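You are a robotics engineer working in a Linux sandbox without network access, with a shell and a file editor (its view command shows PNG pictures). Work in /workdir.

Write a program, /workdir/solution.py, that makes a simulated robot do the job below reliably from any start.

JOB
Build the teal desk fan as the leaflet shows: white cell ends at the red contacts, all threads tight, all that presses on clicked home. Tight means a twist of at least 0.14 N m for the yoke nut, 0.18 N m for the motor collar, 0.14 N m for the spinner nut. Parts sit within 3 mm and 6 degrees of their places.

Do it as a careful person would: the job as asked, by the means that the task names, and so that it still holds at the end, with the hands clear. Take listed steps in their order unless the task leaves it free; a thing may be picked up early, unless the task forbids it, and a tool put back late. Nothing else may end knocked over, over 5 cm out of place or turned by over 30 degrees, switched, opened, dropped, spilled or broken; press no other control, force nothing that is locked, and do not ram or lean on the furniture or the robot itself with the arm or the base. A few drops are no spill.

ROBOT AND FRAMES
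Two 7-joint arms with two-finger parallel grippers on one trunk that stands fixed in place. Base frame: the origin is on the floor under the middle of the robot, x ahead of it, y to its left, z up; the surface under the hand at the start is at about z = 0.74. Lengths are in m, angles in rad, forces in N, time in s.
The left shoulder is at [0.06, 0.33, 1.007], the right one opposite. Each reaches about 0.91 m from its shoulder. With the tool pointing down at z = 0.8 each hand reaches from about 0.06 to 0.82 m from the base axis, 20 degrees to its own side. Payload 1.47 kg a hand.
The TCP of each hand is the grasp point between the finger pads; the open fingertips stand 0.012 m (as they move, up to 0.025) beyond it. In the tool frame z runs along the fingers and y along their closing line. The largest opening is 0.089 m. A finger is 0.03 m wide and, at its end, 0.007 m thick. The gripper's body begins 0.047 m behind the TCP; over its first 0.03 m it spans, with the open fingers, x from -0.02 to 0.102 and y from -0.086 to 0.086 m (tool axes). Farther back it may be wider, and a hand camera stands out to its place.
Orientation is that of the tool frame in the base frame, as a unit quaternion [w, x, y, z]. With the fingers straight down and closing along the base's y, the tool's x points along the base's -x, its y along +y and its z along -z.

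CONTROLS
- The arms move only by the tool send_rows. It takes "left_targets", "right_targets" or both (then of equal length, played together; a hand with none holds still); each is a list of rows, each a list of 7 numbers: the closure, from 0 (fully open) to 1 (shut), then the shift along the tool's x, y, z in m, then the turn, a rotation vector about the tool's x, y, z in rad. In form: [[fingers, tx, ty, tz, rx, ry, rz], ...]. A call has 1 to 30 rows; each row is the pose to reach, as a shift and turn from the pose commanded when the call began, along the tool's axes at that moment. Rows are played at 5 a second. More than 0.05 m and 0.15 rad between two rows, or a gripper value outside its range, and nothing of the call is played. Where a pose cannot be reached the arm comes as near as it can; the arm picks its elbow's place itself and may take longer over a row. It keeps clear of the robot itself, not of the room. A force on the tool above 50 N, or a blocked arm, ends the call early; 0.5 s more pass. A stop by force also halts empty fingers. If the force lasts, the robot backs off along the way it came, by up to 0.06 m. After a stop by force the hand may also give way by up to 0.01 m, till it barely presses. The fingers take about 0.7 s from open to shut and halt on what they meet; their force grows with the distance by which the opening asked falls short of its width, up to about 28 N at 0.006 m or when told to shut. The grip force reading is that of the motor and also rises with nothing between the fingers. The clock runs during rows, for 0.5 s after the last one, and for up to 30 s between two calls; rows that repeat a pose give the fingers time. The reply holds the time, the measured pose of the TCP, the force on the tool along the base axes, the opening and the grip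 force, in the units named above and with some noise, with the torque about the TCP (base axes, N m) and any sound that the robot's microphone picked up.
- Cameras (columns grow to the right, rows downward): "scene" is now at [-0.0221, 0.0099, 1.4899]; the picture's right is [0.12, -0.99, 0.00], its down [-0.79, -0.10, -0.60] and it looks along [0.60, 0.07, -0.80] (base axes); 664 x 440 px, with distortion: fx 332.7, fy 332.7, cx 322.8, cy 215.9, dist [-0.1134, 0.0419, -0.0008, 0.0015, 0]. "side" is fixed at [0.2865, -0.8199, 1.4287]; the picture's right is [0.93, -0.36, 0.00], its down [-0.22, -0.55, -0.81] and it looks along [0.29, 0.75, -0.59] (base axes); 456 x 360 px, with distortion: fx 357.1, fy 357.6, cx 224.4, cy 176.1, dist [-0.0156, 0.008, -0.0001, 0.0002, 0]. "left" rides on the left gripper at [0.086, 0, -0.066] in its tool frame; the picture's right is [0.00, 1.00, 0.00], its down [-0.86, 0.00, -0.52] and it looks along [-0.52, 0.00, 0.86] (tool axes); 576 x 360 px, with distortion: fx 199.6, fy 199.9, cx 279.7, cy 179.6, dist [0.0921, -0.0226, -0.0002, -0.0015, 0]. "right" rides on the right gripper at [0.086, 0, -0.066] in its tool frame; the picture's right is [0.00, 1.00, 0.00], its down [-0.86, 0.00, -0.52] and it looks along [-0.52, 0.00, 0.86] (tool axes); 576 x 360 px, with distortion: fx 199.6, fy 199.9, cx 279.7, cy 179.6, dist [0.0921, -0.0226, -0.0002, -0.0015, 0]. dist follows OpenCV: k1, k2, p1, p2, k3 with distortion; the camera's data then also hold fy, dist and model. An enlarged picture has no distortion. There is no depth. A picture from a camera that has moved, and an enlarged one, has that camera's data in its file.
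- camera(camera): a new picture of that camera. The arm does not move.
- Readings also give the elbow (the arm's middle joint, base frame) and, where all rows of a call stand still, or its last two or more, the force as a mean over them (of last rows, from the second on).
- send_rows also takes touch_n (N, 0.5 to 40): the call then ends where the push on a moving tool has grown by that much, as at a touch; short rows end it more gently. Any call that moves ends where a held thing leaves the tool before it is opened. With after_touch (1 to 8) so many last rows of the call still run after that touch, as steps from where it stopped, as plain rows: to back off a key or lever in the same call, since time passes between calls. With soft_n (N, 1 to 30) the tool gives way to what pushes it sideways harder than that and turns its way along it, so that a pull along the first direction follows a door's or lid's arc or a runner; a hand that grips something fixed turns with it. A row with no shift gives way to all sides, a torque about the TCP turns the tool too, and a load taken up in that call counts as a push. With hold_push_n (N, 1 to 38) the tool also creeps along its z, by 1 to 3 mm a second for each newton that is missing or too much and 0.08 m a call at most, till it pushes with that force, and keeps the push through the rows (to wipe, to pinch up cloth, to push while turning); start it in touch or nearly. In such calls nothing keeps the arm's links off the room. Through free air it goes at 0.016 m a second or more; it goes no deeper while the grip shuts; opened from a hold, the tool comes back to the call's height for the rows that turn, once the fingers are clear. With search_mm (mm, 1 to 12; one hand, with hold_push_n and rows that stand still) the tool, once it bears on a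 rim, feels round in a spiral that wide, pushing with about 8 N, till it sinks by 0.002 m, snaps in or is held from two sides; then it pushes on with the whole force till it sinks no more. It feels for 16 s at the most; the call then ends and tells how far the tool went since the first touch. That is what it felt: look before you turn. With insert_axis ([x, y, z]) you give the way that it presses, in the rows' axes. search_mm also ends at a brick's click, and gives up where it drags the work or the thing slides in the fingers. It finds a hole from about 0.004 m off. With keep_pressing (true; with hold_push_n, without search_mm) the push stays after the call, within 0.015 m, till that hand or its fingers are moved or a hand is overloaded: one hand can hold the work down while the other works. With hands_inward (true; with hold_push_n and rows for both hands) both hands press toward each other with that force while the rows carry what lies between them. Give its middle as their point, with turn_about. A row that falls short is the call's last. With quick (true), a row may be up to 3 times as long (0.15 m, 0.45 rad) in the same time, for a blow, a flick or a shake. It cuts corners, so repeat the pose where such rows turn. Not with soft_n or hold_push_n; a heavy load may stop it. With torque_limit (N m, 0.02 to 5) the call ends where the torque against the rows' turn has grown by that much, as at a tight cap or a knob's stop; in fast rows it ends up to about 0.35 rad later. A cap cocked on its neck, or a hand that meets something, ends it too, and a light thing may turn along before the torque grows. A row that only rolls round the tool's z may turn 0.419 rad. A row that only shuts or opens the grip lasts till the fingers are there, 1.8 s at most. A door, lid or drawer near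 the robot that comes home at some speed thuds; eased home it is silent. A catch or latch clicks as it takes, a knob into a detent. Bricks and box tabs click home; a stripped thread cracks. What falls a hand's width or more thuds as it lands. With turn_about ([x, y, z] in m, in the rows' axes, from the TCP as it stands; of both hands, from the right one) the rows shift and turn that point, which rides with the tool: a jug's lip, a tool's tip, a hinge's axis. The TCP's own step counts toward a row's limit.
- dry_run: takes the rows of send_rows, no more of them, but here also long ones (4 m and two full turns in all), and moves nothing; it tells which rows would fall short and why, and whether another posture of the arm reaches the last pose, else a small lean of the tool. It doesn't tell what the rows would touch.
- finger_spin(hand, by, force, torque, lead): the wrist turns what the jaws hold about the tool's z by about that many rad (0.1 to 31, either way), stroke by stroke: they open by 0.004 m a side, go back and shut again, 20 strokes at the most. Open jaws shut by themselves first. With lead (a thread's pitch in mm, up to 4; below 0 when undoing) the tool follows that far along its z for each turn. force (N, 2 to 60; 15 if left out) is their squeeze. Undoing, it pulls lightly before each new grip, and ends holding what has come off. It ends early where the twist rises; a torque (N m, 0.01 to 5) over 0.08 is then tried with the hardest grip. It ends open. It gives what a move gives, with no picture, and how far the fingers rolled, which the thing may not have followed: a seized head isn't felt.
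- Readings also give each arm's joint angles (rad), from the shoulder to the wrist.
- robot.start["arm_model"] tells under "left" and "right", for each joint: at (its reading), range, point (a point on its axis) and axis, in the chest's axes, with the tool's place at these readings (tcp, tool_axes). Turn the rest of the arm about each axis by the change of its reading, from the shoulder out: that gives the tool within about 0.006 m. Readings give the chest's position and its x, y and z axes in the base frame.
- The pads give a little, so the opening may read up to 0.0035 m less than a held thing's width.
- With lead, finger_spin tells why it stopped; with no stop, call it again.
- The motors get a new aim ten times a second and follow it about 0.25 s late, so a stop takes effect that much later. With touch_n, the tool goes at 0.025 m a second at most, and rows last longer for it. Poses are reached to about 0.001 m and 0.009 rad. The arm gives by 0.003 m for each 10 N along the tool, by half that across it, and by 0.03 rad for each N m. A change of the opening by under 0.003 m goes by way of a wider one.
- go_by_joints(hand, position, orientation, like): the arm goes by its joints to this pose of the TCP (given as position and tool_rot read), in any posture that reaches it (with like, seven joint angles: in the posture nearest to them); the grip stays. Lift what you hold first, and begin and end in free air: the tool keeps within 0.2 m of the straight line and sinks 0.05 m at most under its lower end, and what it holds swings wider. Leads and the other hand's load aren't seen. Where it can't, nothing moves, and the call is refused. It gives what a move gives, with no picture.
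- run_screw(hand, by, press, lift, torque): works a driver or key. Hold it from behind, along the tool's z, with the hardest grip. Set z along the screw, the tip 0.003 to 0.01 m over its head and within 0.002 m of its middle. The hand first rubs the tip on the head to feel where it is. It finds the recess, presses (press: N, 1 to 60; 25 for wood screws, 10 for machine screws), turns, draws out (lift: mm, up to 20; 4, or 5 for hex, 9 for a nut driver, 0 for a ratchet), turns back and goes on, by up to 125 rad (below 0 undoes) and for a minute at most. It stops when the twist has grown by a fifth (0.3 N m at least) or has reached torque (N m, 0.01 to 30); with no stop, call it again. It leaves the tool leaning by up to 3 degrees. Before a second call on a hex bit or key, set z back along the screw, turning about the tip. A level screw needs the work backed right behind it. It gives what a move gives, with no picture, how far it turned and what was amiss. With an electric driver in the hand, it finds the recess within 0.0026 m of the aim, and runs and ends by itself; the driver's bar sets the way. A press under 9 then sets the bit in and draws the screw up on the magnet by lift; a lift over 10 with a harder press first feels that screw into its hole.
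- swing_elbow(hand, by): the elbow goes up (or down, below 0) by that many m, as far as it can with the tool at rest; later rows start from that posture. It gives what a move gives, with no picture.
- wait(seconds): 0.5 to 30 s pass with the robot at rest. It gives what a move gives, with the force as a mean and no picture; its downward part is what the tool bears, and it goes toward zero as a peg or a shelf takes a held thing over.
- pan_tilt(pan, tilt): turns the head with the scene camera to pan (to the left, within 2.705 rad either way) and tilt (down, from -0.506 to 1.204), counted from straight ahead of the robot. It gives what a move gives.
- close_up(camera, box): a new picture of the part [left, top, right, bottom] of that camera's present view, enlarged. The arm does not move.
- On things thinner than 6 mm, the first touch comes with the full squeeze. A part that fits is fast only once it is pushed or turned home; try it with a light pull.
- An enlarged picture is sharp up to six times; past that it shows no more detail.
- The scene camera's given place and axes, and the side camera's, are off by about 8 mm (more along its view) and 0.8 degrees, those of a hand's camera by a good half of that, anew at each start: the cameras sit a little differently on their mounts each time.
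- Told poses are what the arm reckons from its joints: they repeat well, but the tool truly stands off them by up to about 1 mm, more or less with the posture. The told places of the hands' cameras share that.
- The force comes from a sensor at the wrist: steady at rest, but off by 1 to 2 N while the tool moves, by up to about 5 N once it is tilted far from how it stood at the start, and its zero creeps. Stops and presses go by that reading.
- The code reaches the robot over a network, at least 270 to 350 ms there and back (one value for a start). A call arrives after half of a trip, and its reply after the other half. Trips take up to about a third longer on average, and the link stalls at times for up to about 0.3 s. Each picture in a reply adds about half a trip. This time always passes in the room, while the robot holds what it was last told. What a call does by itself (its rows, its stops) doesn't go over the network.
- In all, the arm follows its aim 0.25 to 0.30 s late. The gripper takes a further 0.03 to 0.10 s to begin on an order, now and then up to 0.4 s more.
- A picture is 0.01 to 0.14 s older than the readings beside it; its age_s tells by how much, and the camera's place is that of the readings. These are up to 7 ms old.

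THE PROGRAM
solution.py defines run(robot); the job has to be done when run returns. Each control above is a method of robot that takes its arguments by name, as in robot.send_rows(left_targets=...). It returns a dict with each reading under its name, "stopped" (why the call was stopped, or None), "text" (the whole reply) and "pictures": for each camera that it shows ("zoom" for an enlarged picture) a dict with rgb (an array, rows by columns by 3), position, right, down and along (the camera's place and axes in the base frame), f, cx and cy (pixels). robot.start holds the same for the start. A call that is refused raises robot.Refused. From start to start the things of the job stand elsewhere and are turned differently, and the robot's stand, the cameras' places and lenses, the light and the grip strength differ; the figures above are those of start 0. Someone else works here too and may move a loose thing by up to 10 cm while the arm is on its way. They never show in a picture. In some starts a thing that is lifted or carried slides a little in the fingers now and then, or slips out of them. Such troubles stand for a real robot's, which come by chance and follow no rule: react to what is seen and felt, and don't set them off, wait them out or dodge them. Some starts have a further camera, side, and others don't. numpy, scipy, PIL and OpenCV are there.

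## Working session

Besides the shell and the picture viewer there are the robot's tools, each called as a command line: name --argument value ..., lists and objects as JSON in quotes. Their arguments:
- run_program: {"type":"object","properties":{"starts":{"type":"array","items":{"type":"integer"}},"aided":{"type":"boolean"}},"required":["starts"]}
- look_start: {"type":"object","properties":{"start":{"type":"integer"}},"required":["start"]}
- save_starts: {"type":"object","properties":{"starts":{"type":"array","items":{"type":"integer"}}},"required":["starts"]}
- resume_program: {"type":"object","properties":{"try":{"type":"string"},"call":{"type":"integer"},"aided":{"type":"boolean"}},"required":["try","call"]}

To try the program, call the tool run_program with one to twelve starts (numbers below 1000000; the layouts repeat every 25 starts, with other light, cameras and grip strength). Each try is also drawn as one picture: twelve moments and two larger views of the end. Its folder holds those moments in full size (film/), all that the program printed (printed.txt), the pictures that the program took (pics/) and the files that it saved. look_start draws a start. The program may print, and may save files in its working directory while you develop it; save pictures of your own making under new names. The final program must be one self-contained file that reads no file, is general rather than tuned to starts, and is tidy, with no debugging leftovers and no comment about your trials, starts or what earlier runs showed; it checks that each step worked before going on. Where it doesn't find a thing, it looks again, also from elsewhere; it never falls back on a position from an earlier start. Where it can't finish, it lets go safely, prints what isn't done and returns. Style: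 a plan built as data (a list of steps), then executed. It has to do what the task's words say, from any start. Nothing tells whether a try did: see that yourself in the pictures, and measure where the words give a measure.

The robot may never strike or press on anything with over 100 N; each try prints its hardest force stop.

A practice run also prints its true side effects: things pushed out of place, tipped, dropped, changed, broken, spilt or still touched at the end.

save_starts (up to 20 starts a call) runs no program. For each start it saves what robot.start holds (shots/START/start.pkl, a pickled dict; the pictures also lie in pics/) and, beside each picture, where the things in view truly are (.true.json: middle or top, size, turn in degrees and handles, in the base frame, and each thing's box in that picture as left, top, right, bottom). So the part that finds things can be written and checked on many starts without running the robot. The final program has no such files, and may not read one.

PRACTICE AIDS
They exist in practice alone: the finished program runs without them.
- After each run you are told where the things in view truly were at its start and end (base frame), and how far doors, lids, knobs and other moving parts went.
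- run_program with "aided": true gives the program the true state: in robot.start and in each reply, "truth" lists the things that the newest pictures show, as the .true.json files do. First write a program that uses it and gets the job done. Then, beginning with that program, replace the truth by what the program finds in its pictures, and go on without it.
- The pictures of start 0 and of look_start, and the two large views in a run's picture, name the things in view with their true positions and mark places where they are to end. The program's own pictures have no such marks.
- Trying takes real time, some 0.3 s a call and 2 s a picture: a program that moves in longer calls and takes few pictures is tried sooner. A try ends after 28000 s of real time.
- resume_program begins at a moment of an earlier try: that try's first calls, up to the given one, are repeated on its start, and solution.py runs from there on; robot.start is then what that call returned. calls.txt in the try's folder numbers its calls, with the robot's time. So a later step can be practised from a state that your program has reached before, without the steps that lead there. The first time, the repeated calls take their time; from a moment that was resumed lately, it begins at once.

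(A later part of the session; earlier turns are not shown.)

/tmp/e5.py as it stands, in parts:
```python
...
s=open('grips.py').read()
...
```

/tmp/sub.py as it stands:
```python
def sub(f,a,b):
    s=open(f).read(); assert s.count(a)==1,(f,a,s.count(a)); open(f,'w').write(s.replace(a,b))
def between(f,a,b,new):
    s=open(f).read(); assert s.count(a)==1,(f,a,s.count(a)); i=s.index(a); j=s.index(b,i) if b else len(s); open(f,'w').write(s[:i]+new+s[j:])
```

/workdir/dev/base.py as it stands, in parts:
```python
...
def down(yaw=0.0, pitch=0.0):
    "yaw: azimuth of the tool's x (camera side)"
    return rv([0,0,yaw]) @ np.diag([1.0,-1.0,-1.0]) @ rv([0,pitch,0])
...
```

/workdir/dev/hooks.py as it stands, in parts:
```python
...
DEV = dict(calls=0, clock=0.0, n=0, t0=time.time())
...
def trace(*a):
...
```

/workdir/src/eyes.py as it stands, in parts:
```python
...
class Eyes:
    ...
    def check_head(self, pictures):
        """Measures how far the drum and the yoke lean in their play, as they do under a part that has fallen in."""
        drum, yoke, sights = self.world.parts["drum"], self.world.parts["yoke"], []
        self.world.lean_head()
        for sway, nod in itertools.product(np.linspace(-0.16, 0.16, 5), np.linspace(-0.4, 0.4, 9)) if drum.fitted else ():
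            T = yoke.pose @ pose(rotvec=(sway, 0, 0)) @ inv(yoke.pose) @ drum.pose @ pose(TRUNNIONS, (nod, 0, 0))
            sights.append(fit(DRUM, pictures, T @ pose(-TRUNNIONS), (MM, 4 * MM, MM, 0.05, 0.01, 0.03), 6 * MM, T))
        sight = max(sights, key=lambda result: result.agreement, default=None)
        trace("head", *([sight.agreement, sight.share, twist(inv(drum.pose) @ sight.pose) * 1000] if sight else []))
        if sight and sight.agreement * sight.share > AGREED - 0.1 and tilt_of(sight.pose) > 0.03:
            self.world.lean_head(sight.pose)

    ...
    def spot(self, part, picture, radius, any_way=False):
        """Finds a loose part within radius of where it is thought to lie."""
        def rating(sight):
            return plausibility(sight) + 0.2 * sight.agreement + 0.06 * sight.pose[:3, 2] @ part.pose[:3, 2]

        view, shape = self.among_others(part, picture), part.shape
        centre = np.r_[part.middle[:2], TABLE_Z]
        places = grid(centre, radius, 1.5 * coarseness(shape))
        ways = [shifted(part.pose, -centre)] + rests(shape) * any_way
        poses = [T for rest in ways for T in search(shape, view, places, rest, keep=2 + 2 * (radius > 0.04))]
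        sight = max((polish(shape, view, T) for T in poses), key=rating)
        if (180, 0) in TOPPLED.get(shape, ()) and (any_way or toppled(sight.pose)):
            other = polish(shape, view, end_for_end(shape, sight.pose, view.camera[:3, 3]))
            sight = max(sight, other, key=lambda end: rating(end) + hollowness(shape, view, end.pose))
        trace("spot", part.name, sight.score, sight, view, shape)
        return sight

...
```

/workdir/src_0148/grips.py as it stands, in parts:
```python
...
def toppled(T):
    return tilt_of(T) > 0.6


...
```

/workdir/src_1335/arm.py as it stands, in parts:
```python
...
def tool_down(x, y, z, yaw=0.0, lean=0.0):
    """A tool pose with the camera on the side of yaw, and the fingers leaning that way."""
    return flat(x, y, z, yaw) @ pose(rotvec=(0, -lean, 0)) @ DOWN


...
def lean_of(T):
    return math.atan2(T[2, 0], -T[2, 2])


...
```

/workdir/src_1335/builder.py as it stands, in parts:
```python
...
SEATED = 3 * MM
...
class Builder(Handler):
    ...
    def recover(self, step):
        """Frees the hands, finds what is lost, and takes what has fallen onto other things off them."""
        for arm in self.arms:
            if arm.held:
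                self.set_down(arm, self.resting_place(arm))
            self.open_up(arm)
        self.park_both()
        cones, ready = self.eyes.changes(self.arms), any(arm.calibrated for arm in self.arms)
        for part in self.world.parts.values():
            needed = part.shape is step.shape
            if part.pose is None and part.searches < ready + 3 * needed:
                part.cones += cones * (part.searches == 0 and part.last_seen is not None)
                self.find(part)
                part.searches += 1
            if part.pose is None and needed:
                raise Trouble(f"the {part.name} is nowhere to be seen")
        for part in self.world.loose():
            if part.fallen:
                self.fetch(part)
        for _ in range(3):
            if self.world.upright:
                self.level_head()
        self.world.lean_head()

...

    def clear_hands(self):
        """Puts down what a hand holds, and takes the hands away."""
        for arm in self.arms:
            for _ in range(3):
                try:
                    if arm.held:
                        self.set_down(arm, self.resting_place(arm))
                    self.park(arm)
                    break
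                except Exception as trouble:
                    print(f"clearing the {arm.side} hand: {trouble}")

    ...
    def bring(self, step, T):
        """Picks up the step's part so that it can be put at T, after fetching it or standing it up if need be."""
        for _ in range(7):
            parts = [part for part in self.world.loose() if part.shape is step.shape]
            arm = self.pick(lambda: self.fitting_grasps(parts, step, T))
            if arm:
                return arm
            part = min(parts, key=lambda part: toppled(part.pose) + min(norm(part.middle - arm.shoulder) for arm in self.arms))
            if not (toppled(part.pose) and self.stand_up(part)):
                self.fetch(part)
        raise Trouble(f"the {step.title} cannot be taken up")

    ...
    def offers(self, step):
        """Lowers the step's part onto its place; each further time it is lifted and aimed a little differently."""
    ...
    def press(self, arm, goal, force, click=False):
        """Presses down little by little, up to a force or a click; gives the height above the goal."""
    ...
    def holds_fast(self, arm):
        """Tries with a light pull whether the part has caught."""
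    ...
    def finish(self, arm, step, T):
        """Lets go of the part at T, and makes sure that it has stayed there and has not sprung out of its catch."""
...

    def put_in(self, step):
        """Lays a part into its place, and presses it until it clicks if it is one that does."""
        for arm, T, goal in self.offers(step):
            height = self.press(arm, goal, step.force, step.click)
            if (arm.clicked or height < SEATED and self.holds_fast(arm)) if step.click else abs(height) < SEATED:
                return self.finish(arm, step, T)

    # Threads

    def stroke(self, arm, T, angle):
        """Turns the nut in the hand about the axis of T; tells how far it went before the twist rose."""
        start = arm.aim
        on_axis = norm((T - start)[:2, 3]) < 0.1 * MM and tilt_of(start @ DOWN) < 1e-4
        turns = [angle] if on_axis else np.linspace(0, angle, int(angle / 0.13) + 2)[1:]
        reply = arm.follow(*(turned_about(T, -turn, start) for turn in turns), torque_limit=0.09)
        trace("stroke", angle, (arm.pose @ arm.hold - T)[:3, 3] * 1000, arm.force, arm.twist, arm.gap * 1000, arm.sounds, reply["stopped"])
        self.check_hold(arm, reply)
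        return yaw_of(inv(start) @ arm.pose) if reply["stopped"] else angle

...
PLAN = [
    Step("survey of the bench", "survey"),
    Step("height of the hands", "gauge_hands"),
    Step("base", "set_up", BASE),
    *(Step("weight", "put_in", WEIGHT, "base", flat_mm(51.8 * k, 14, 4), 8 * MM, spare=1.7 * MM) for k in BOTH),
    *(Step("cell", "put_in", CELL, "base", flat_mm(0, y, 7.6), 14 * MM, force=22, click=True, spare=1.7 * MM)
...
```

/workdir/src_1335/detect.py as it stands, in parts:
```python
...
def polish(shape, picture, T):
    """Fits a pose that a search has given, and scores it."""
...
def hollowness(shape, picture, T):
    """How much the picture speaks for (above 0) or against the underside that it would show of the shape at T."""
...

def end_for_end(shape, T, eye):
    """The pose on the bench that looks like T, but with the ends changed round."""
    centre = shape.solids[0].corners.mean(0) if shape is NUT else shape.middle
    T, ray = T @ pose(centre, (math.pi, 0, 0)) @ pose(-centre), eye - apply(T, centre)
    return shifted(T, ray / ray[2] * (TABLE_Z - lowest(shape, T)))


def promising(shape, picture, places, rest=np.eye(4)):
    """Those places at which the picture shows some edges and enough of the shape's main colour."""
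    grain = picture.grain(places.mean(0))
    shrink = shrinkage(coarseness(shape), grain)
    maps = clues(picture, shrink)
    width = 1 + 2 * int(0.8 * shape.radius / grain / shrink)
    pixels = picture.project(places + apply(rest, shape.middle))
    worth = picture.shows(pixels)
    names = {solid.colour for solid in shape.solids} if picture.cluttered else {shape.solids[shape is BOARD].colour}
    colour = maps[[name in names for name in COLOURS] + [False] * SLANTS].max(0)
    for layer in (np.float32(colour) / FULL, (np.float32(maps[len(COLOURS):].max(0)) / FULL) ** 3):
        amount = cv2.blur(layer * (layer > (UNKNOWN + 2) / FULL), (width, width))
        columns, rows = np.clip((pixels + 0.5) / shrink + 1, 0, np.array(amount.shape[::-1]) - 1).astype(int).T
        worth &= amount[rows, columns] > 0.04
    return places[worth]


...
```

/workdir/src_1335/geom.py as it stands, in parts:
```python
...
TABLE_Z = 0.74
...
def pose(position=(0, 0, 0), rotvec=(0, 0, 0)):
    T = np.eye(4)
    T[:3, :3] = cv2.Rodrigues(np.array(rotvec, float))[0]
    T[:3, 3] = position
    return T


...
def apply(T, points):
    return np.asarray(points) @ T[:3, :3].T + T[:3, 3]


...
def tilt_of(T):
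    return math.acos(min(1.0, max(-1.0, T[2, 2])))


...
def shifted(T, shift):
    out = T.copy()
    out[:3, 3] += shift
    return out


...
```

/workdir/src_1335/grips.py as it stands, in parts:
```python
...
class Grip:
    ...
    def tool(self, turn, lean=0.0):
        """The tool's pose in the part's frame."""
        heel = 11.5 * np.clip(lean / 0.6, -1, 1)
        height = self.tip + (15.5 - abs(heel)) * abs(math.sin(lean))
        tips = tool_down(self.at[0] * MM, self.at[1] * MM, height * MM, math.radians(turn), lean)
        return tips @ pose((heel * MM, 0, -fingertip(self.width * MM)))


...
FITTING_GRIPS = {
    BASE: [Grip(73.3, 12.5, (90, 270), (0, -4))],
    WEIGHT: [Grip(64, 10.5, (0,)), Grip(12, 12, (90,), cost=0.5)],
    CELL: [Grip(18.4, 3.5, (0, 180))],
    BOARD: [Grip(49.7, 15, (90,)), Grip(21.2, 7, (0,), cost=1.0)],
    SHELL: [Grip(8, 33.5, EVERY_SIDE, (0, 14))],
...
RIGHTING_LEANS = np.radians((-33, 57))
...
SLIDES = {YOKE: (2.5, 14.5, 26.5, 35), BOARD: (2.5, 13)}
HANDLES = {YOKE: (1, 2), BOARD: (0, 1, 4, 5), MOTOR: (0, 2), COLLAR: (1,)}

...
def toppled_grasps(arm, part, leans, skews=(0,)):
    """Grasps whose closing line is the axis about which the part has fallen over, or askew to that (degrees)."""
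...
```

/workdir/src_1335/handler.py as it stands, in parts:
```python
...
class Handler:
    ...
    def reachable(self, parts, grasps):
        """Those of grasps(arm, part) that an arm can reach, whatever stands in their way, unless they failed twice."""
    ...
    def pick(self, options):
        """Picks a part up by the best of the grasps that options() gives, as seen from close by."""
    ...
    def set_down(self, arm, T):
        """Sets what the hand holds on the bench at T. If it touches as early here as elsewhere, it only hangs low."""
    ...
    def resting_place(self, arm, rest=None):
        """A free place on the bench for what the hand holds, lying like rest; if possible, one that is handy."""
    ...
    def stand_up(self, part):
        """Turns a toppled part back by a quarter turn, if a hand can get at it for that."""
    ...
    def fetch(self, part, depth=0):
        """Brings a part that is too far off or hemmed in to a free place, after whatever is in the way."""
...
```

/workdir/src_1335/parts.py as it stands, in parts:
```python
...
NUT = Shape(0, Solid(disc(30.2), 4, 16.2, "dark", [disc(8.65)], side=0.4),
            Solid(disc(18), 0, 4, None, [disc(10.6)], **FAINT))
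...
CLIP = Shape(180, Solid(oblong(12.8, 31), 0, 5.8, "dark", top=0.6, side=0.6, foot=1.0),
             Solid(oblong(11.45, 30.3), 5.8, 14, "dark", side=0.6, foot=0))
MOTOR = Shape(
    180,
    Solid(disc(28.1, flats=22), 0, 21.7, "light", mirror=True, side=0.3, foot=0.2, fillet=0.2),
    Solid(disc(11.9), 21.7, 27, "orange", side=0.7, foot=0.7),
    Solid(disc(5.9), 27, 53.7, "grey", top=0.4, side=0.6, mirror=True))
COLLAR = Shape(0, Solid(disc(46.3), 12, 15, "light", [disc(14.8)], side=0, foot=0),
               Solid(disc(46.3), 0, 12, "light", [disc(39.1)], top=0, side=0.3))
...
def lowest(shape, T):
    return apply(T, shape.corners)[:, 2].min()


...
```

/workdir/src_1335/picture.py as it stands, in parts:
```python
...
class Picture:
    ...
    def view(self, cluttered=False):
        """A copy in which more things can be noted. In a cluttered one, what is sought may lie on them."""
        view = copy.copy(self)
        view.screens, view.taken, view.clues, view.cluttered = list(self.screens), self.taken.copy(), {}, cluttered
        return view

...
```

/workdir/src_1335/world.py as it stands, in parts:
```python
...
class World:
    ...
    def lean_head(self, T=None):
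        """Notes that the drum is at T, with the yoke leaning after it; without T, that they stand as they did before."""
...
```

```bash
cd /workdir; cat dev/x_flip.py; cat dev/build.py; cat dev/sub.py; sed -n 1,200p dev/hooks.py | head -120
```

```text
# flipping exploration (development only)
START = int(os.getcwd().split('start')[-1])
_righting = righting_grasps


def forward_grasps(arm, part):
    for g in toppled_grasps(arm, part, RIGHTING_LEANS):
        if part.pose[2, 2] > 0.8 or g.tool[:3, 2] @ part.pose[:3, 2] > 0 or part.pose[2, 2] < -0.8:
            yield replace(g, cost=g.cost + 2 * (lean_of(g.tool) < 0))


def tip_over(b, part, again):
    global righting_grasps
    righting_grasps = forward_grasps
    try:
        arm = b.pick(lambda: b.reachable([part], forward_grasps))
        if not arm:
            b.fetch(part)
            arm = b.pick(lambda: b.reachable([part], forward_grasps))
        righting_grasps = forward_grasps if again else _righting
        lean = max(RIGHTING_LEANS, key=lambda lean: abs(lean - lean_of(arm.pose)))
        b.set_down(arm, b.resting_place(arm, tool_down(0, 0, 0, 0, lean) @ arm.hold))
    finally:
        righting_grasps = _righting


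def explore(b, step):
    for name, tips in {0: (('nut', 2), ('clip1', 2), ('weight1', 1), ('collar', 2), ('motor', 1)),
                       1: (('spinner', 2), ('cap', 2), ('knob1', 2), ('board', 1), ('nut', 1)),
                       2: (('clip1', 1), ('collar', 1), ('cap', 1), ('knob1', 1), ('spinner', 1), ('yoke', 1))}[START % 3]:
        part = b.world.parts[name]
        try:
            trace('=== FLIP', name, tips)
            for k in range(tips):
                tip_over(b, part, k + 1 < tips)
        except Exception as e:
            print(name, 'flip', repr(e))
            trace('TROUBLE', repr(e))
        trace('=== RIGHT', name)
        own = next(s for s in PLAN if s.shape is part.shape)
        for _ in range(8):
            try:
                b.recover(own)
                if not toppled(part.pose):
                    arm = b.pick(lambda: b.reachable([part], functools.partial(named_grasps, grips=FITTING_GRIPS[part.shape])) if not toppled(part.pose) else [])
                    if arm:
                        b.set_down(arm, b.resting_place(arm))
                        trace('RIGHTED', name)
                        break
                trace('tilt', math.degrees(tilt_of(part.pose)))
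                if not (toppled(part.pose) and b.stand_up(part)):
                    b.fetch(part)
            except Exception as e:
                print(name, 'right', repr(e))
                trace('TROUBLE', repr(e))
    b.done.add(step)


Builder.put_in = explore
import sys,re,ast
# build.py [resume=path] [until=N] [extra=file] | final
FILES=('geom','shape','parts','picture','detect','arm','world','eyes','grips','handler','builder')
src=''.join(open(f'/workdir/src/{f}.py').read() for f in FILES)
if sys.argv[1:]==['final']:
    lines=src.split('\n'); drop=set()
    for node in ast.walk(ast.parse(src)):
        if isinstance(node,ast.Expr) and isinstance(node.value,ast.Call) and getattr(node.value.func,'id','')=='trace':
            drop|=set(range(node.lineno-1,node.end_lineno))
    src='\n'.join(l for i,l in enumerate(lines) if i not in drop)
    src=src.replace(' as refusal:',':')
    src=re.sub(r'\n{4,}','\n\n\n',src)
    assert 'trace' not in src and 'CONFIG' not in src
else:
    cfg={k:(int(v) if v.isdigit() else v) for k,v in (a.split('=') for a in sys.argv[1:])}
    if 'resume' in cfg: cfg['resume']='/workdir/runs/'+cfg['resume']
    src+=open('/workdir/dev/hooks.py').read().replace('__CONFIG__',repr(cfg))
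    if 'extra' in cfg: src+=open('/workdir/dev/'+cfg['extra']).read()
compile(src,'solution.py','exec')
open('/workdir/solution.py','w').write(src)
def sub(f,a,b):
    s=open(f).read(); assert s.count(a)==1,(f,a,s.count(a)); open(f,'w').write(s.replace(a,b))
def between(f,a,b,new):
    s=open(f).read(); assert s.count(a)==1,(f,a,s.count(a)); i=s.index(a); j=s.index(b,i) if b else len(s); open(f,'w').write(s[:i]+new+s[j:])


# ---- development only ----
import os, pickle, time, json, traceback
np.set_printoptions(precision=2, suppress=True, linewidth=200)
DEV = dict(calls=0, clock=0.0, n=0, t0=time.time())
CONFIG = __CONFIG__
LOG = open('log.txt', 'w')


def trace(*a):
    pic = next((x for x in a if isinstance(x, Picture)), None)
    sight = next((x for x in a if isinstance(x, Fit)), None)
    shape = next((x for x in a if isinstance(x, Shape)), None)
    tag = ''
    if a[0] == 'SWUNG' and np.abs(a[1] - a[2]).max() < 0.25:
        return
    if a[0] == 'VIEWS':
        DEV['n'] += 1
        tag = f"#{DEV['n']}"
        os.makedirs('fits', exist_ok=True)
        for k, p in enumerate(a[-1]):
            cv2.imwrite(f"fits/{DEV['n']:03d}_views_{a[1]}_{k}.jpg", p.rgb[..., ::-1].astype(np.uint8))
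        Saver(open(f"fits/{DEV['n']:03d}_views.pkl", 'wb')).dump(
            (DEV['builder'].world, a[1:5], [dict(rgb=p.rgb.astype(np.uint8), told=p.told, camera=p.camera, f=p.f, centre=p.centre, cast=p.cast,
                                                 fingers=inv(p.screens[0][1])) for p in a[-1]]))
        a = a[:-2]
    if a[0] == 'CHANGES':
        if any(x[-1] > 80 for x in a[2]) and any(p.pose is None for p in DEV['builder'].world.parts.values()):
            DEV['n'] += 1
            tag = f"#{DEV['n']}"
            os.makedirs('fits', exist_ok=True)
            im = pic.rgb[..., ::-1].astype(np.uint8).copy()
            im[a[-1] > 0.7, 2] = 255
            cv2.imwrite(f"fits/{DEV['n']:03d}_changes.jpg", im)
        a = a[:-1]
    if pic is not None and sight is not None and a[0] != 'seen':
        DEV['n'] += 1
        tag = f"#{DEV['n']}"
        os.makedirs('fits', exist_ok=True)
        im = cv2.resize(pic.rgb[..., ::-1].astype(np.uint8), None, fx=1.5, fy=1.5, interpolation=cv2.INTER_CUBIC)
        view = sight.views[0]
        to_camera = inv(pic.camera) @ sight.pose
        if len(view.points):
            good = (np.abs(view.misses(to_camera)) < 1.5 * max(1, 0.25 * MM / view.grain)) & (view.weight > 0)
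            for p, ok in zip(pic.pixels(apply(to_camera, view.points)), good):
                q = ((p + 0.5) * 1.5 - 0.5) * 16
                cv2.circle(im, (int(q[0]), int(q[1])), 12, (0, 255, 255) if ok else (255, 0, 255), -1, cv2.LINE_AA, 4)
        cv2.putText(im, f'{tag} {a[0]} {a[1]}', (4, 16), 0, 0.55, (0, 255, 255), 1)
        cv2.imwrite(f"fits/{DEV['n']:03d}_{a[0]}_{a[1]}.jpg", im, [1, 92])
        names = {v: k for k, v in globals().items() if isinstance(v, Shape)}
        pickle.dump(dict(rgb=pic.rgb.astype(np.uint8), told=pic.told, camera=pic.camera, f=pic.f, centre=pic.centre, cast=pic.cast,
                         pose=sight.pose, shape=names.get(shape), call=DEV['calls'],
                         screens=[(next((n for s, n in names.items() if s.solids is solids), None), inv(b)) for solids, b in pic.screens],
                         arms=[(x.pose, x.gap) for x in DEV['builder'].arms]),
                    open(f"fits/{DEV['n']:03d}.pkl", 'wb'))
    words = [f'{x:.2f}' if isinstance(x, float) else str(x) for x in a if not isinstance(x, (Picture, Fit, Shape))]
    LOG.write(f"[{DEV['calls']} {DEV['clock']:.0f}s] {' '.join(words)} {tag}\n")
    LOG.flush()


class Counted:
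    def __init__(self, robot):
        self.robot, self.Refused = robot, robot.Refused
        self.start = robot.start

    def __getattr__(self, name):
        def call(**kw):
            DEV['calls'] += 1
            if DEV['calls'] > 1400 or time.time() - DEV['t0'] > 3500:
                raise KeyboardInterrupt('too long')
            reply = getattr(self.robot, name)(**kw)
            DEV['clock'] = reply.get('clock', DEV['clock'])
            DEV['reply'] = reply
            with open('replies.txt', 'a') as f:
                f.write(f"[{DEV['calls']}] {name} {({k: v for k, v in kw.items() if 'targets' not in k})} {[(len(v), np.round(v[-1], 4).tolist()) for k, v in kw.items() if 'targets' in k]}\n{reply['text']}\n")
            if reply.get('truth'):
                DEV['truth'] = reply['truth']
            return reply
        return call


class Saver(pickle.Pickler):
    def persistent_id(self, x):
        if isinstance(x, Counted):
            return 'robot'
        if isinstance(x, Shape):
            return next(k for k, v in globals().items() if v is x)
        if isinstance(x, Step):
            return str(PLAN.index(x))
        if isinstance(x, type) and globals().get(x.__name__) is x:
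            return x.__name__
        return None


class Loader(pickle.Unpickler):
    def persistent_load(self, k):
        return DEV['robot'] if k == 'robot' else PLAN[int(k)] if k.isdigit() else globals()[k]


def checkpoint(builder, number):
    view = builder.eyes.survey_view
    if view is not None:
        view.rgb = view.smooth = view.taken = None
        view.clues, view.screens = {}, []
    Saver(open(f'ck_{number}.pkl', 'wb')).dump((builder.__dict__, number, DEV['calls']))
    trace('CHECKPOINT', number, 'call', DEV['calls'], 'real', round(time.time() - DEV['t0']))


_init, _carry_out, _clear = Builder.__init__, Builder.carry_out, Builder.clear_hands


def dev_init(builder, robot):
    _init(builder, robot)
    DEV['builder'], DEV['first'] = builder, 0
    if CONFIG.get('resume'):
        state, DEV['first'], DEV['calls'] = Loader(open(CONFIG['resume'], 'rb')).load()
        builder.__dict__.update(state)
        builder.__dict__.setdefault('balked', []); builder.world.__dict__.setdefault('upright', {})
        DEV['first'] = CONFIG.get('first', DEV['first'])
```

```bash
cd /workdir/src; cat > /tmp/e1.py <<'E'
from sub import *
between('detect.py','def end_for_end(','def promising(','''def look_alikes(shape, T, eye):
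    """The poses on the bench that look much like T: with the ends changed round or, of a clip, on another face."""
    centre = shape.solids[0].corners.mean(0) if shape is NUT else shape.middle
    ray = eye - apply(T, centre)
    for turn in [(0, k * math.pi / 2, 0) for k in (1, 2, 3)] if shape is CLIP else [(math.pi, 0, 0)]:
        other = T @ pose(centre, turn) @ pose(-centre)
        yield shifted(other, ray / ray[2] * (TABLE_Z - lowest(shape, other)))


''')
sub('eyes.py','''            other = polish(shape, view, end_for_end(shape, sight.pose, view.camera[:3, 3]))
            sight = max(sight, other, key=lambda end: rating(end) + hollowness(shape, view, end.pose))
''','''            others = [polish(shape, view, T) for T in look_alikes(shape, sight.pose, view.camera[:3, 3])]
            sight = max(sight, *others,
                        key=lambda way: rating(way) + hollowness(shape, view, way.pose) + (shape is CLIP) * way.agreement)
''')
sub('grips.py','MOTOR: (0, 2), COLLAR: (1,)}','CLIP: (1,), MOTOR: (0, 2), COLLAR: (1,)}')
between('builder.py','        for _ in range(3):\n            if self.world.upright:','    def clear_hands','''        self.world.lean_head()

''')
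between('builder.py','    def put_in(self, step):','    # Threads','''    def put_in(self, step):
        """Lays a part into its place, and presses it until it clicks if it is one that does.

        Once a catch has sprung, a click may be that catch taking again, and counts only if the part is down.
        """
        sprung = False
        for arm, T, goal in self.offers(step):
            height, sprung = self.press(arm, goal, step.force, step.click), sprung or "pop" in arm.sounds
            if not step.click:
                home = abs(height) < SEATED
            elif height < SEATED:
                home = arm.clicked or self.holds_fast(arm)
            else:
                home = arm.clicked and not sprung
            if home:
                return self.finish(arm, step, T)

''')
E
PYTHONPATH=../dev python /tmp/e1.py; grep -n "end_for_end\|upright\b" *.py | grep -v "upright =\|upright one" | head -20; sed -n '/def recover/,/def clear_hands/p' builder.py
cat > /workdir/dev/x_clip.py <<'E'


# clip righting exploration (development only)
START = int(os.getcwd().split('start')[-1])
_righting = righting_grasps


def forward_grasps(arm, part):
    for g in toppled_grasps(arm, part, RIGHTING_LEANS):
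        if part.pose[2, 2] > 0.8 or g.tool[:3, 2] @ part.pose[:3, 2] > 0 or part.pose[2, 2] < -0.8:
            yield replace(g, cost=g.cost + 2 * ((lean_of(g.tool) < 0) == (DEV.get('cycle', 0) % 2 == 0)) + 10 * (g.width < 0.02) * (DEV.get('cycle', 0) != 2))


def tip_over(b, part, again):
    global righting_grasps
    righting_grasps = forward_grasps
    try:
        arm = b.pick(lambda: b.reachable([part], forward_grasps))
        if not arm:
            b.fetch(part)
            arm = b.pick(lambda: b.reachable([part], forward_grasps))
        righting_grasps = forward_grasps if again else _righting
        lean = max(RIGHTING_LEANS, key=lambda lean: abs(lean - lean_of(arm.pose)))
        b.set_down(arm, b.resting_place(arm, tool_down(0, 0, 0, 0, lean) @ arm.hold))
    finally:
        righting_grasps = _righting


def explore(b, step):
    t0 = time.time()
    for cycle in range(4):
        DEV['cycle'] = cycle + START
        DEV['cycle'] %= 4
        name = 'clip1'
        part = b.world.parts[name]
        if time.time() - t0 > 330:
            break
        try:
            trace('=== FLIP', name, DEV['cycle'])
            tips = 1 + (DEV['cycle'] == 3)
            for k in range(tips):
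                tip_over(b, part, k + 1 < tips)
        except Exception as e:
            print(name, 'flip', repr(e))
            trace('TROUBLE', repr(e))
        trace('=== RIGHT', name)
        own = next(s for s in PLAN if s.shape is part.shape)
        for _ in range(7):
            if time.time() - t0 > 480:
                break
            try:
                if part.pose is None or any(a.held for a in b.arms):
                    b.recover(own)
                if not toppled(part.pose):
                    arm = b.pick(lambda: b.reachable([part], functools.partial(named_grasps, grips=FITTING_GRIPS[part.shape])) if not toppled(part.pose) else [])
                    if arm:
                        b.set_down(arm, b.resting_place(arm))
                        trace('RIGHTED', name)
                        break
                trace('tilt', math.degrees(tilt_of(part.pose)), part.pose[:3, 2])
                if not (toppled(part.pose) and b.stand_up(part)):
                    trace('fetching')
                    b.fetch(part)
            except Exception as e:
                print(name, 'right', repr(e))
                trace('TROUBLE', repr(e))
    b.done.add(step)


Builder.put_in = explore
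E
cd /workdir/dev; sed -n 120,170p hooks.py; python build.py extra=x_clip.py until=4
```

```text
builder.py:186:        """Grasps with an upright hand after which the part can be put at T."""
builder.py:189:        for grasp in self.reachable(upright, functools.partial(named_grasps, grips=FITTING_GRIPS[step.shape])):
eyes.py:13:    """Where it fits about as well either way, a part is taken to stand upright."""
geom.py:90:    """The pose T, turned about the upright line through the origin of the pose axis."""
handler.py:25:        ways = (way for k in range(20) for way in (shifted(T, inward * 0.02 * k), T @ pose(rotvec=upright * 0.05 * k)))
handler.py:277:            sights += [(0.12, fit_widely(shape, picture, lower, (0.3 * MM, 0.6 * MM, 2.5 * MM, 0.001, 0.003, spin), upright)),
handler.py:366:        shape, upright, ways = arm.held.shape, -np.sign(lean_of(T @ inv(arm.hold))), []
handler.py:369:            tool = T @ inv(arm.hold) @ pose(middle, (0, upright * math.radians(tip), 0)) @ pose(-middle)
world.py:88:        for part, before in self.upright.items():
world.py:95:            for part in self.upright:
    def recover(self, step):
        """Frees the hands, finds what is lost, and takes what has fallen onto other things off them."""
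        for arm in self.arms:
            if arm.held:
                self.set_down(arm, self.resting_place(arm))
            self.open_up(arm)
        self.park_both()
        cones, ready = self.eyes.changes(self.arms), any(arm.calibrated for arm in self.arms)
        for part in self.world.parts.values():
            needed = part.shape is step.shape
            if part.pose is None and part.searches < ready + 3 * needed:
                part.cones += cones * (part.searches == 0 and part.last_seen is not None)
                self.find(part)
                part.searches += 1
            if part.pose is None and needed:
                raise Trouble(f"the {part.name} is nowhere to be seen")
        for part in self.world.loose():
            if part.fallen:
                self.fetch(part)
        self.world.lean_head()

    def clear_hands(self):
        DEV['first'] = CONFIG.get('first', DEV['first'])


def dev_carry_out(builder, step):
    number = PLAN.index(step)
    if number < DEV['first']:
        return True
    checkpoint(builder, number)
    if number >= CONFIG.get('until', 99):
        return False
    trace('=== STEP', number, step.title)
    return _carry_out(builder, step)


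Builder.__init__, Builder.carry_out = dev_init, dev_carry_out
_run = run


def run(robot):
    DEV['robot'] = Counted(robot)
    if CONFIG.get('resume'):
        DEV['robot'].start = pickle.load(open('/workdir/shots/0/start.pkl', 'rb'))
    try:
        _run(DEV['robot'])
    except BaseException:
        print(traceback.format_exc()[-1200:])
    checkpoint(DEV['builder'], 99)
    print('calls', DEV['calls'], 'real', round(time.time() - DEV['t0']), 'cpu', round(time.process_time()))
```

run_program --starts '[165,166,167,168]'

```text
start 165: the program ran to its end; ended at 563 s after 336 calls; force stops 0; side effects: none; picture: runs/041_start165/film.png
truly, at the start (base frame, m): desk fan base middle [0.606, 0.194, 0.75], turned -93.0 degrees; steel weight middle [0.732, 0.029, 0.75], turned -63.0 degrees; steel weight middle [0.454, 0.058, 0.75], turned 72.0 degrees; fan yoke middle [0.757, -0.205, 0.795], turned -87.0 degrees; fan drum middle [0.718, 0.381, 0.766], turned -82.0 degrees; fan motor middle [0.632, -0.165, 0.767], turned -1.0 degrees; desk fan impeller middle [0.436, 0.468, 0.749], turned 23.0 degrees; fan cell middle [0.477, 0.124, 0.749], turned -112.0 degrees; fan cell middle [0.434, -0.015, 0.749], turned 74.0 degrees; dial board middle [0.311, -0.074, 0.758], turned -26.0 degrees; base shell middle [0.414, 0.267, 0.765], turned 122.0 degrees; control knob middle [0.558, 0.299, 0.747], turned 3.0 degrees; control knob middle [0.658, -0.267, 0.747], turned 104.0 degrees; yoke nut middle [0.702, -0.17, 0.748], turned -115.0 degrees; pivot clip middle [0.568, -0.163, 0.747], turned 142.0 degrees; pivot clip middle [0.314, 0.024, 0.747], turned 154.0 degrees
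truly, at the end (base frame, m): desk fan base middle [0.44, -0.106, 0.75], turned -90.0 degrees; steel weight middle [0.732, 0.029, 0.75], turned -63.0 degrees; steel weight middle [0.454, 0.058, 0.75], turned 72.0 degrees; fan yoke middle [0.757, -0.205, 0.795], turned -87.0 degrees; fan drum middle [0.718, 0.381, 0.766], turned -82.0 degrees; fan motor middle [0.632, -0.165, 0.767], turned -1.0 degrees; desk fan impeller middle [0.436, 0.468, 0.749], turned 23.0 degrees; fan cell middle [0.477, 0.124, 0.749], turned -112.0 degrees; fan cell middle [0.565, 0.404, 0.749], turned -172.0 degrees; dial board middle [0.304, -0.02, 0.758], turned -21.0 degrees; base shell middle [0.414, 0.267, 0.765], turned 122.0 degrees; control knob middle [0.558, 0.299, 0.747], turned 3.0 degrees; control knob middle [0.658, -0.267, 0.747], turned 104.0 degrees; yoke nut middle [0.702, -0.17, 0.748], turned -115.0 degrees; pivot clip middle [0.568, -0.163, 0.747], turned 142.0 degrees; pivot clip middle [0.587, 0.206, 0.747], turned 167.0 degrees
clip1 right Trouble('the clip1 is no longer under the hand as it seemed to be')
Not done: weight, cell, cell, dial board, shell, knob, knob, yoke, yoke nut, drum, clip, clip, motor, motor collar, impeller, spinner nut, yoke square on the shell, grille, cap.
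calls 336 real 694 cpu 51

start 166: the program ran to its end; ended at 573 s after 306 calls; force stops 0; side effects: none; picture: runs/041_start166/film.png
truly, at the start (base frame, m): desk fan base middle [0.603, -0.031, 0.75], turned -91.0 degrees; steel weight middle [0.395, -0.237, 0.75], turned 31.0 degrees; steel weight middle [0.659, -0.473, 0.75], turned -84.0 degrees; fan yoke middle [0.756, -0.306, 0.795], turned -83.0 degrees; fan drum middle [0.724, 0.198, 0.766], turned -87.0 degrees; fan motor middle [0.74, -0.042, 0.767], turned -73.0 degrees; desk fan impeller middle [0.549, 0.379, 0.749], turned 26.0 degrees; fan cell middle [0.625, -0.312, 0.749], turned -155.0 degrees; fan cell middle [0.423, -0.106, 0.749], turned -19.0 degrees; dial board middle [0.508, -0.08, 0.758], turned 86.0 degrees; base shell middle [0.408, 0.08, 0.765], turned -24.0 degrees; control knob middle [0.52, -0.351, 0.747], turned 38.0 degrees; control knob middle [0.555, 0.119, 0.747], turned -65.0 degrees; yoke nut middle [0.507, -0.462, 0.748], turned -95.0 degrees; pivot clip middle [0.671, -0.265, 0.747], turned 29.0 degrees; pivot clip middle [0.66, -0.512, 0.747], turned 128.0 degrees
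truly, at the end (base frame, m): desk fan base middle [0.409, 0.015, 0.75], turned -90.0 degrees; steel weight middle [0.395, -0.237, 0.75], turned 31.0 degrees; steel weight middle [0.659, -0.473, 0.75], turned -84.0 degrees; fan yoke middle [0.756, -0.306, 0.795], turned -83.0 degrees; fan drum middle [0.724, 0.198, 0.766], turned -87.0 degrees; fan motor middle [0.74, -0.042, 0.767], turned -73.0 degrees; desk fan impeller middle [0.549, 0.379, 0.749], turned 26.0 degrees; fan cell middle [0.625, -0.312, 0.749], turned -155.0 degrees; fan cell middle [0.423, -0.106, 0.749], turned -19.0 degrees; dial board middle [0.508, -0.08, 0.758], turned 86.0 degrees; base shell middle [0.391, 0.291, 0.765], turned 8.0 degrees; control knob middle [0.52, -0.351, 0.747], turned 38.0 degrees; control knob middle [0.555, 0.119, 0.747], turned -65.0 degrees; yoke nut middle [0.507, -0.462, 0.748], turned -95.0 degrees; pivot clip middle [0.491, -0.248, 0.747], turned 10.0 degrees; pivot clip middle [0.66, -0.512, 0.747], turned 128.0 degrees
clip1 right Trouble('the clip1 has slipped out of the fingers')
clip1 right Trouble('the clip1 has slipped out of the fingers')
clip1 right Trouble('the clip1 is no longer under the hand as it seemed to be')
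clip1 right Trouble('the clip1 is no longer under the hand as it seemed to be')
clip1 right Trouble('the clip1 is no longer under the hand as it seemed to be')
clip1 right Trouble('the clip1 is no longer under the hand as it seemed to be')
Not done: weight, cell, cell, dial board, shell, knob, knob, yoke, yoke nut, drum, clip, clip, motor, motor collar, impeller, spinner nut, yoke square on the shell, grille, cap.
calls 306 real 712 cpu 77

start 167: the program ran to its end; ended at 543 s after 302 calls; force stops 0; side effects: none; picture: runs/041_start167/film.png
truly, at the start (base frame, m): desk fan base middle [0.6, 0.09, 0.75], turned -90.0 degrees; steel weight middle [0.473, 0.112, 0.75], turned 140.0 degrees; steel weight middle [0.419, -0.034, 0.75], turned 90.0 degrees; fan yoke middle [0.793, -0.282, 0.795], turned -113.0 degrees; fan drum middle [0.74, 0.265, 0.766], turned -90.0 degrees; fan motor middle [0.416, -0.083, 0.767], turned -30.0 degrees; desk fan impeller middle [0.591, 0.525, 0.749], turned 129.0 degrees; fan cell middle [0.583, -0.065, 0.755], turned -75.0 degrees; fan cell middle [0.494, -0.011, 0.749], turned -80.0 degrees; dial board middle [0.671, -0.032, 0.758], turned -5.0 degrees; base shell middle [0.525, 0.269, 0.765], turned 128.0 degrees; control knob middle [0.746, -0.129, 0.747], turned -155.0 degrees; control knob middle [0.489, -0.123, 0.747], turned 4.0 degrees; yoke nut middle [0.624, -0.297, 0.748], turned 6.0 degrees; pivot clip middle [0.733, 0.017, 0.747], turned 99.0 degrees; pivot clip middle [0.623, -0.148, 0.747], turned 118.0 degrees
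truly, at the end (base frame, m): desk fan base middle [0.349, 0.075, 0.75], turned -90.0 degrees; steel weight middle [0.473, 0.112, 0.75], turned 140.0 degrees; steel weight middle [0.419, -0.034, 0.75], turned 90.0 degrees; fan yoke middle [0.793, -0.282, 0.795], turned -113.0 degrees; fan drum middle [0.74, 0.265, 0.766], turned -90.0 degrees; fan motor middle [0.416, -0.083, 0.767], turned -30.0 degrees; desk fan impeller middle [0.591, 0.525, 0.749], turned 129.0 degrees; fan cell middle [0.583, -0.065, 0.755], turned -75.0 degrees; fan cell middle [0.494, -0.011, 0.749], turned -80.0 degrees; dial board middle [0.671, -0.032, 0.758], turned -5.0 degrees; base shell middle [0.525, 0.269, 0.765], turned 128.0 degrees; control knob middle [0.746, -0.129, 0.747], turned -155.0 degrees; control knob middle [0.489, -0.123, 0.747], turned 4.0 degrees; yoke nut middle [0.624, -0.297, 0.748], turned 6.0 degrees; pivot clip middle [0.533, -0.193, 0.747], turned -164.0 degrees; pivot clip middle [0.623, -0.148, 0.747], turned 118.0 degrees
clip1 right Trouble('the clip1 is no longer under the hand as it seemed to be')
clip1 right Trouble('the clip1 is no longer under the hand as it seemed to be')
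clip1 right Trouble('the clip1 is no longer under the hand as it seemed to be')
Not done: weight, cell, cell, dial board, shell, knob, knob, yoke, yoke nut, drum, clip, clip, motor, motor collar, impeller, spinner nut, yoke square on the shell, grille, cap.
calls 302 real 690 cpu 64

start 168: the program ran to its end; ended at 506 s after 289 calls; force stops 0; side effects: none; picture: runs/041_start168/film.png
truly, at the start (base frame, m): desk fan base middle [0.491, -0.048, 0.75], turned -10.0 degrees; steel weight middle [0.378, -0.185, 0.75], turned 3.0 degrees; steel weight middle [0.382, -0.268, 0.75], turned 96.0 degrees; fan yoke middle [0.736, -0.367, 0.795], turned -83.0 degrees; fan drum middle [0.736, 0.184, 0.766], turned -179.0 degrees; fan motor middle [0.65, -0.02, 0.767], turned -81.0 degrees; desk fan impeller middle [0.592, 0.391, 0.749], turned 82.0 degrees; fan cell middle [0.677, -0.135, 0.749], turned 157.0 degrees; fan cell middle [0.448, -0.226, 0.749], turned -8.0 degrees; dial board middle [0.58, -0.489, 0.758], turned -114.0 degrees; base shell middle [0.571, 0.177, 0.765], turned -89.0 degrees; control knob middle [0.617, -0.082, 0.747], turned 38.0 degrees; control knob middle [0.763, -0.194, 0.747], turned 151.0 degrees; yoke nut middle [0.836, -0.413, 0.748], turned -93.0 degrees; pivot clip middle [0.615, -0.193, 0.747], turned 56.0 degrees; pivot clip middle [0.92, -0.334, 0.747], turned 3.0 degrees
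truly, at the end (base frame, m): desk fan base middle [0.411, -0.001, 0.75], turned -90.0 degrees; steel weight middle [0.378, -0.185, 0.75], turned 3.0 degrees; steel weight middle [0.382, -0.268, 0.75], turned 96.0 degrees; fan yoke middle [0.736, -0.367, 0.795], turned -83.0 degrees; fan drum middle [0.736, 0.184, 0.766], turned -179.0 degrees; fan motor middle [0.65, -0.02, 0.767], turned -81.0 degrees; desk fan impeller middle [0.592, 0.391, 0.749], turned 82.0 degrees; fan cell middle [0.677, -0.135, 0.749], turned 157.0 degrees; fan cell middle [0.448, -0.226, 0.749], turned -8.0 degrees; dial board middle [0.58, -0.489, 0.758], turned -114.0 degrees; base shell middle [0.571, 0.177, 0.765], turned -89.0 degrees; control knob middle [0.617, -0.082, 0.747], turned 38.0 degrees; control knob middle [0.763, -0.194, 0.747], turned 151.0 degrees; yoke nut middle [0.836, -0.413, 0.748], turned -93.0 degrees; pivot clip middle [0.55, -0.314, 0.747], turned -178.0 degrees; pivot clip middle [0.92, -0.334, 0.747], turned 3.0 degrees
clip1 flip Trouble('the clip1 is no longer under the hand as it seemed to be')
Not done: weight, cell, cell, dial board, shell, knob, knob, yoke, yoke nut, drum, clip, clip, motor, motor collar, impeller, spinner nut, yoke square on the shell, grille, cap.
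calls 289 real 630 cpu 53
```

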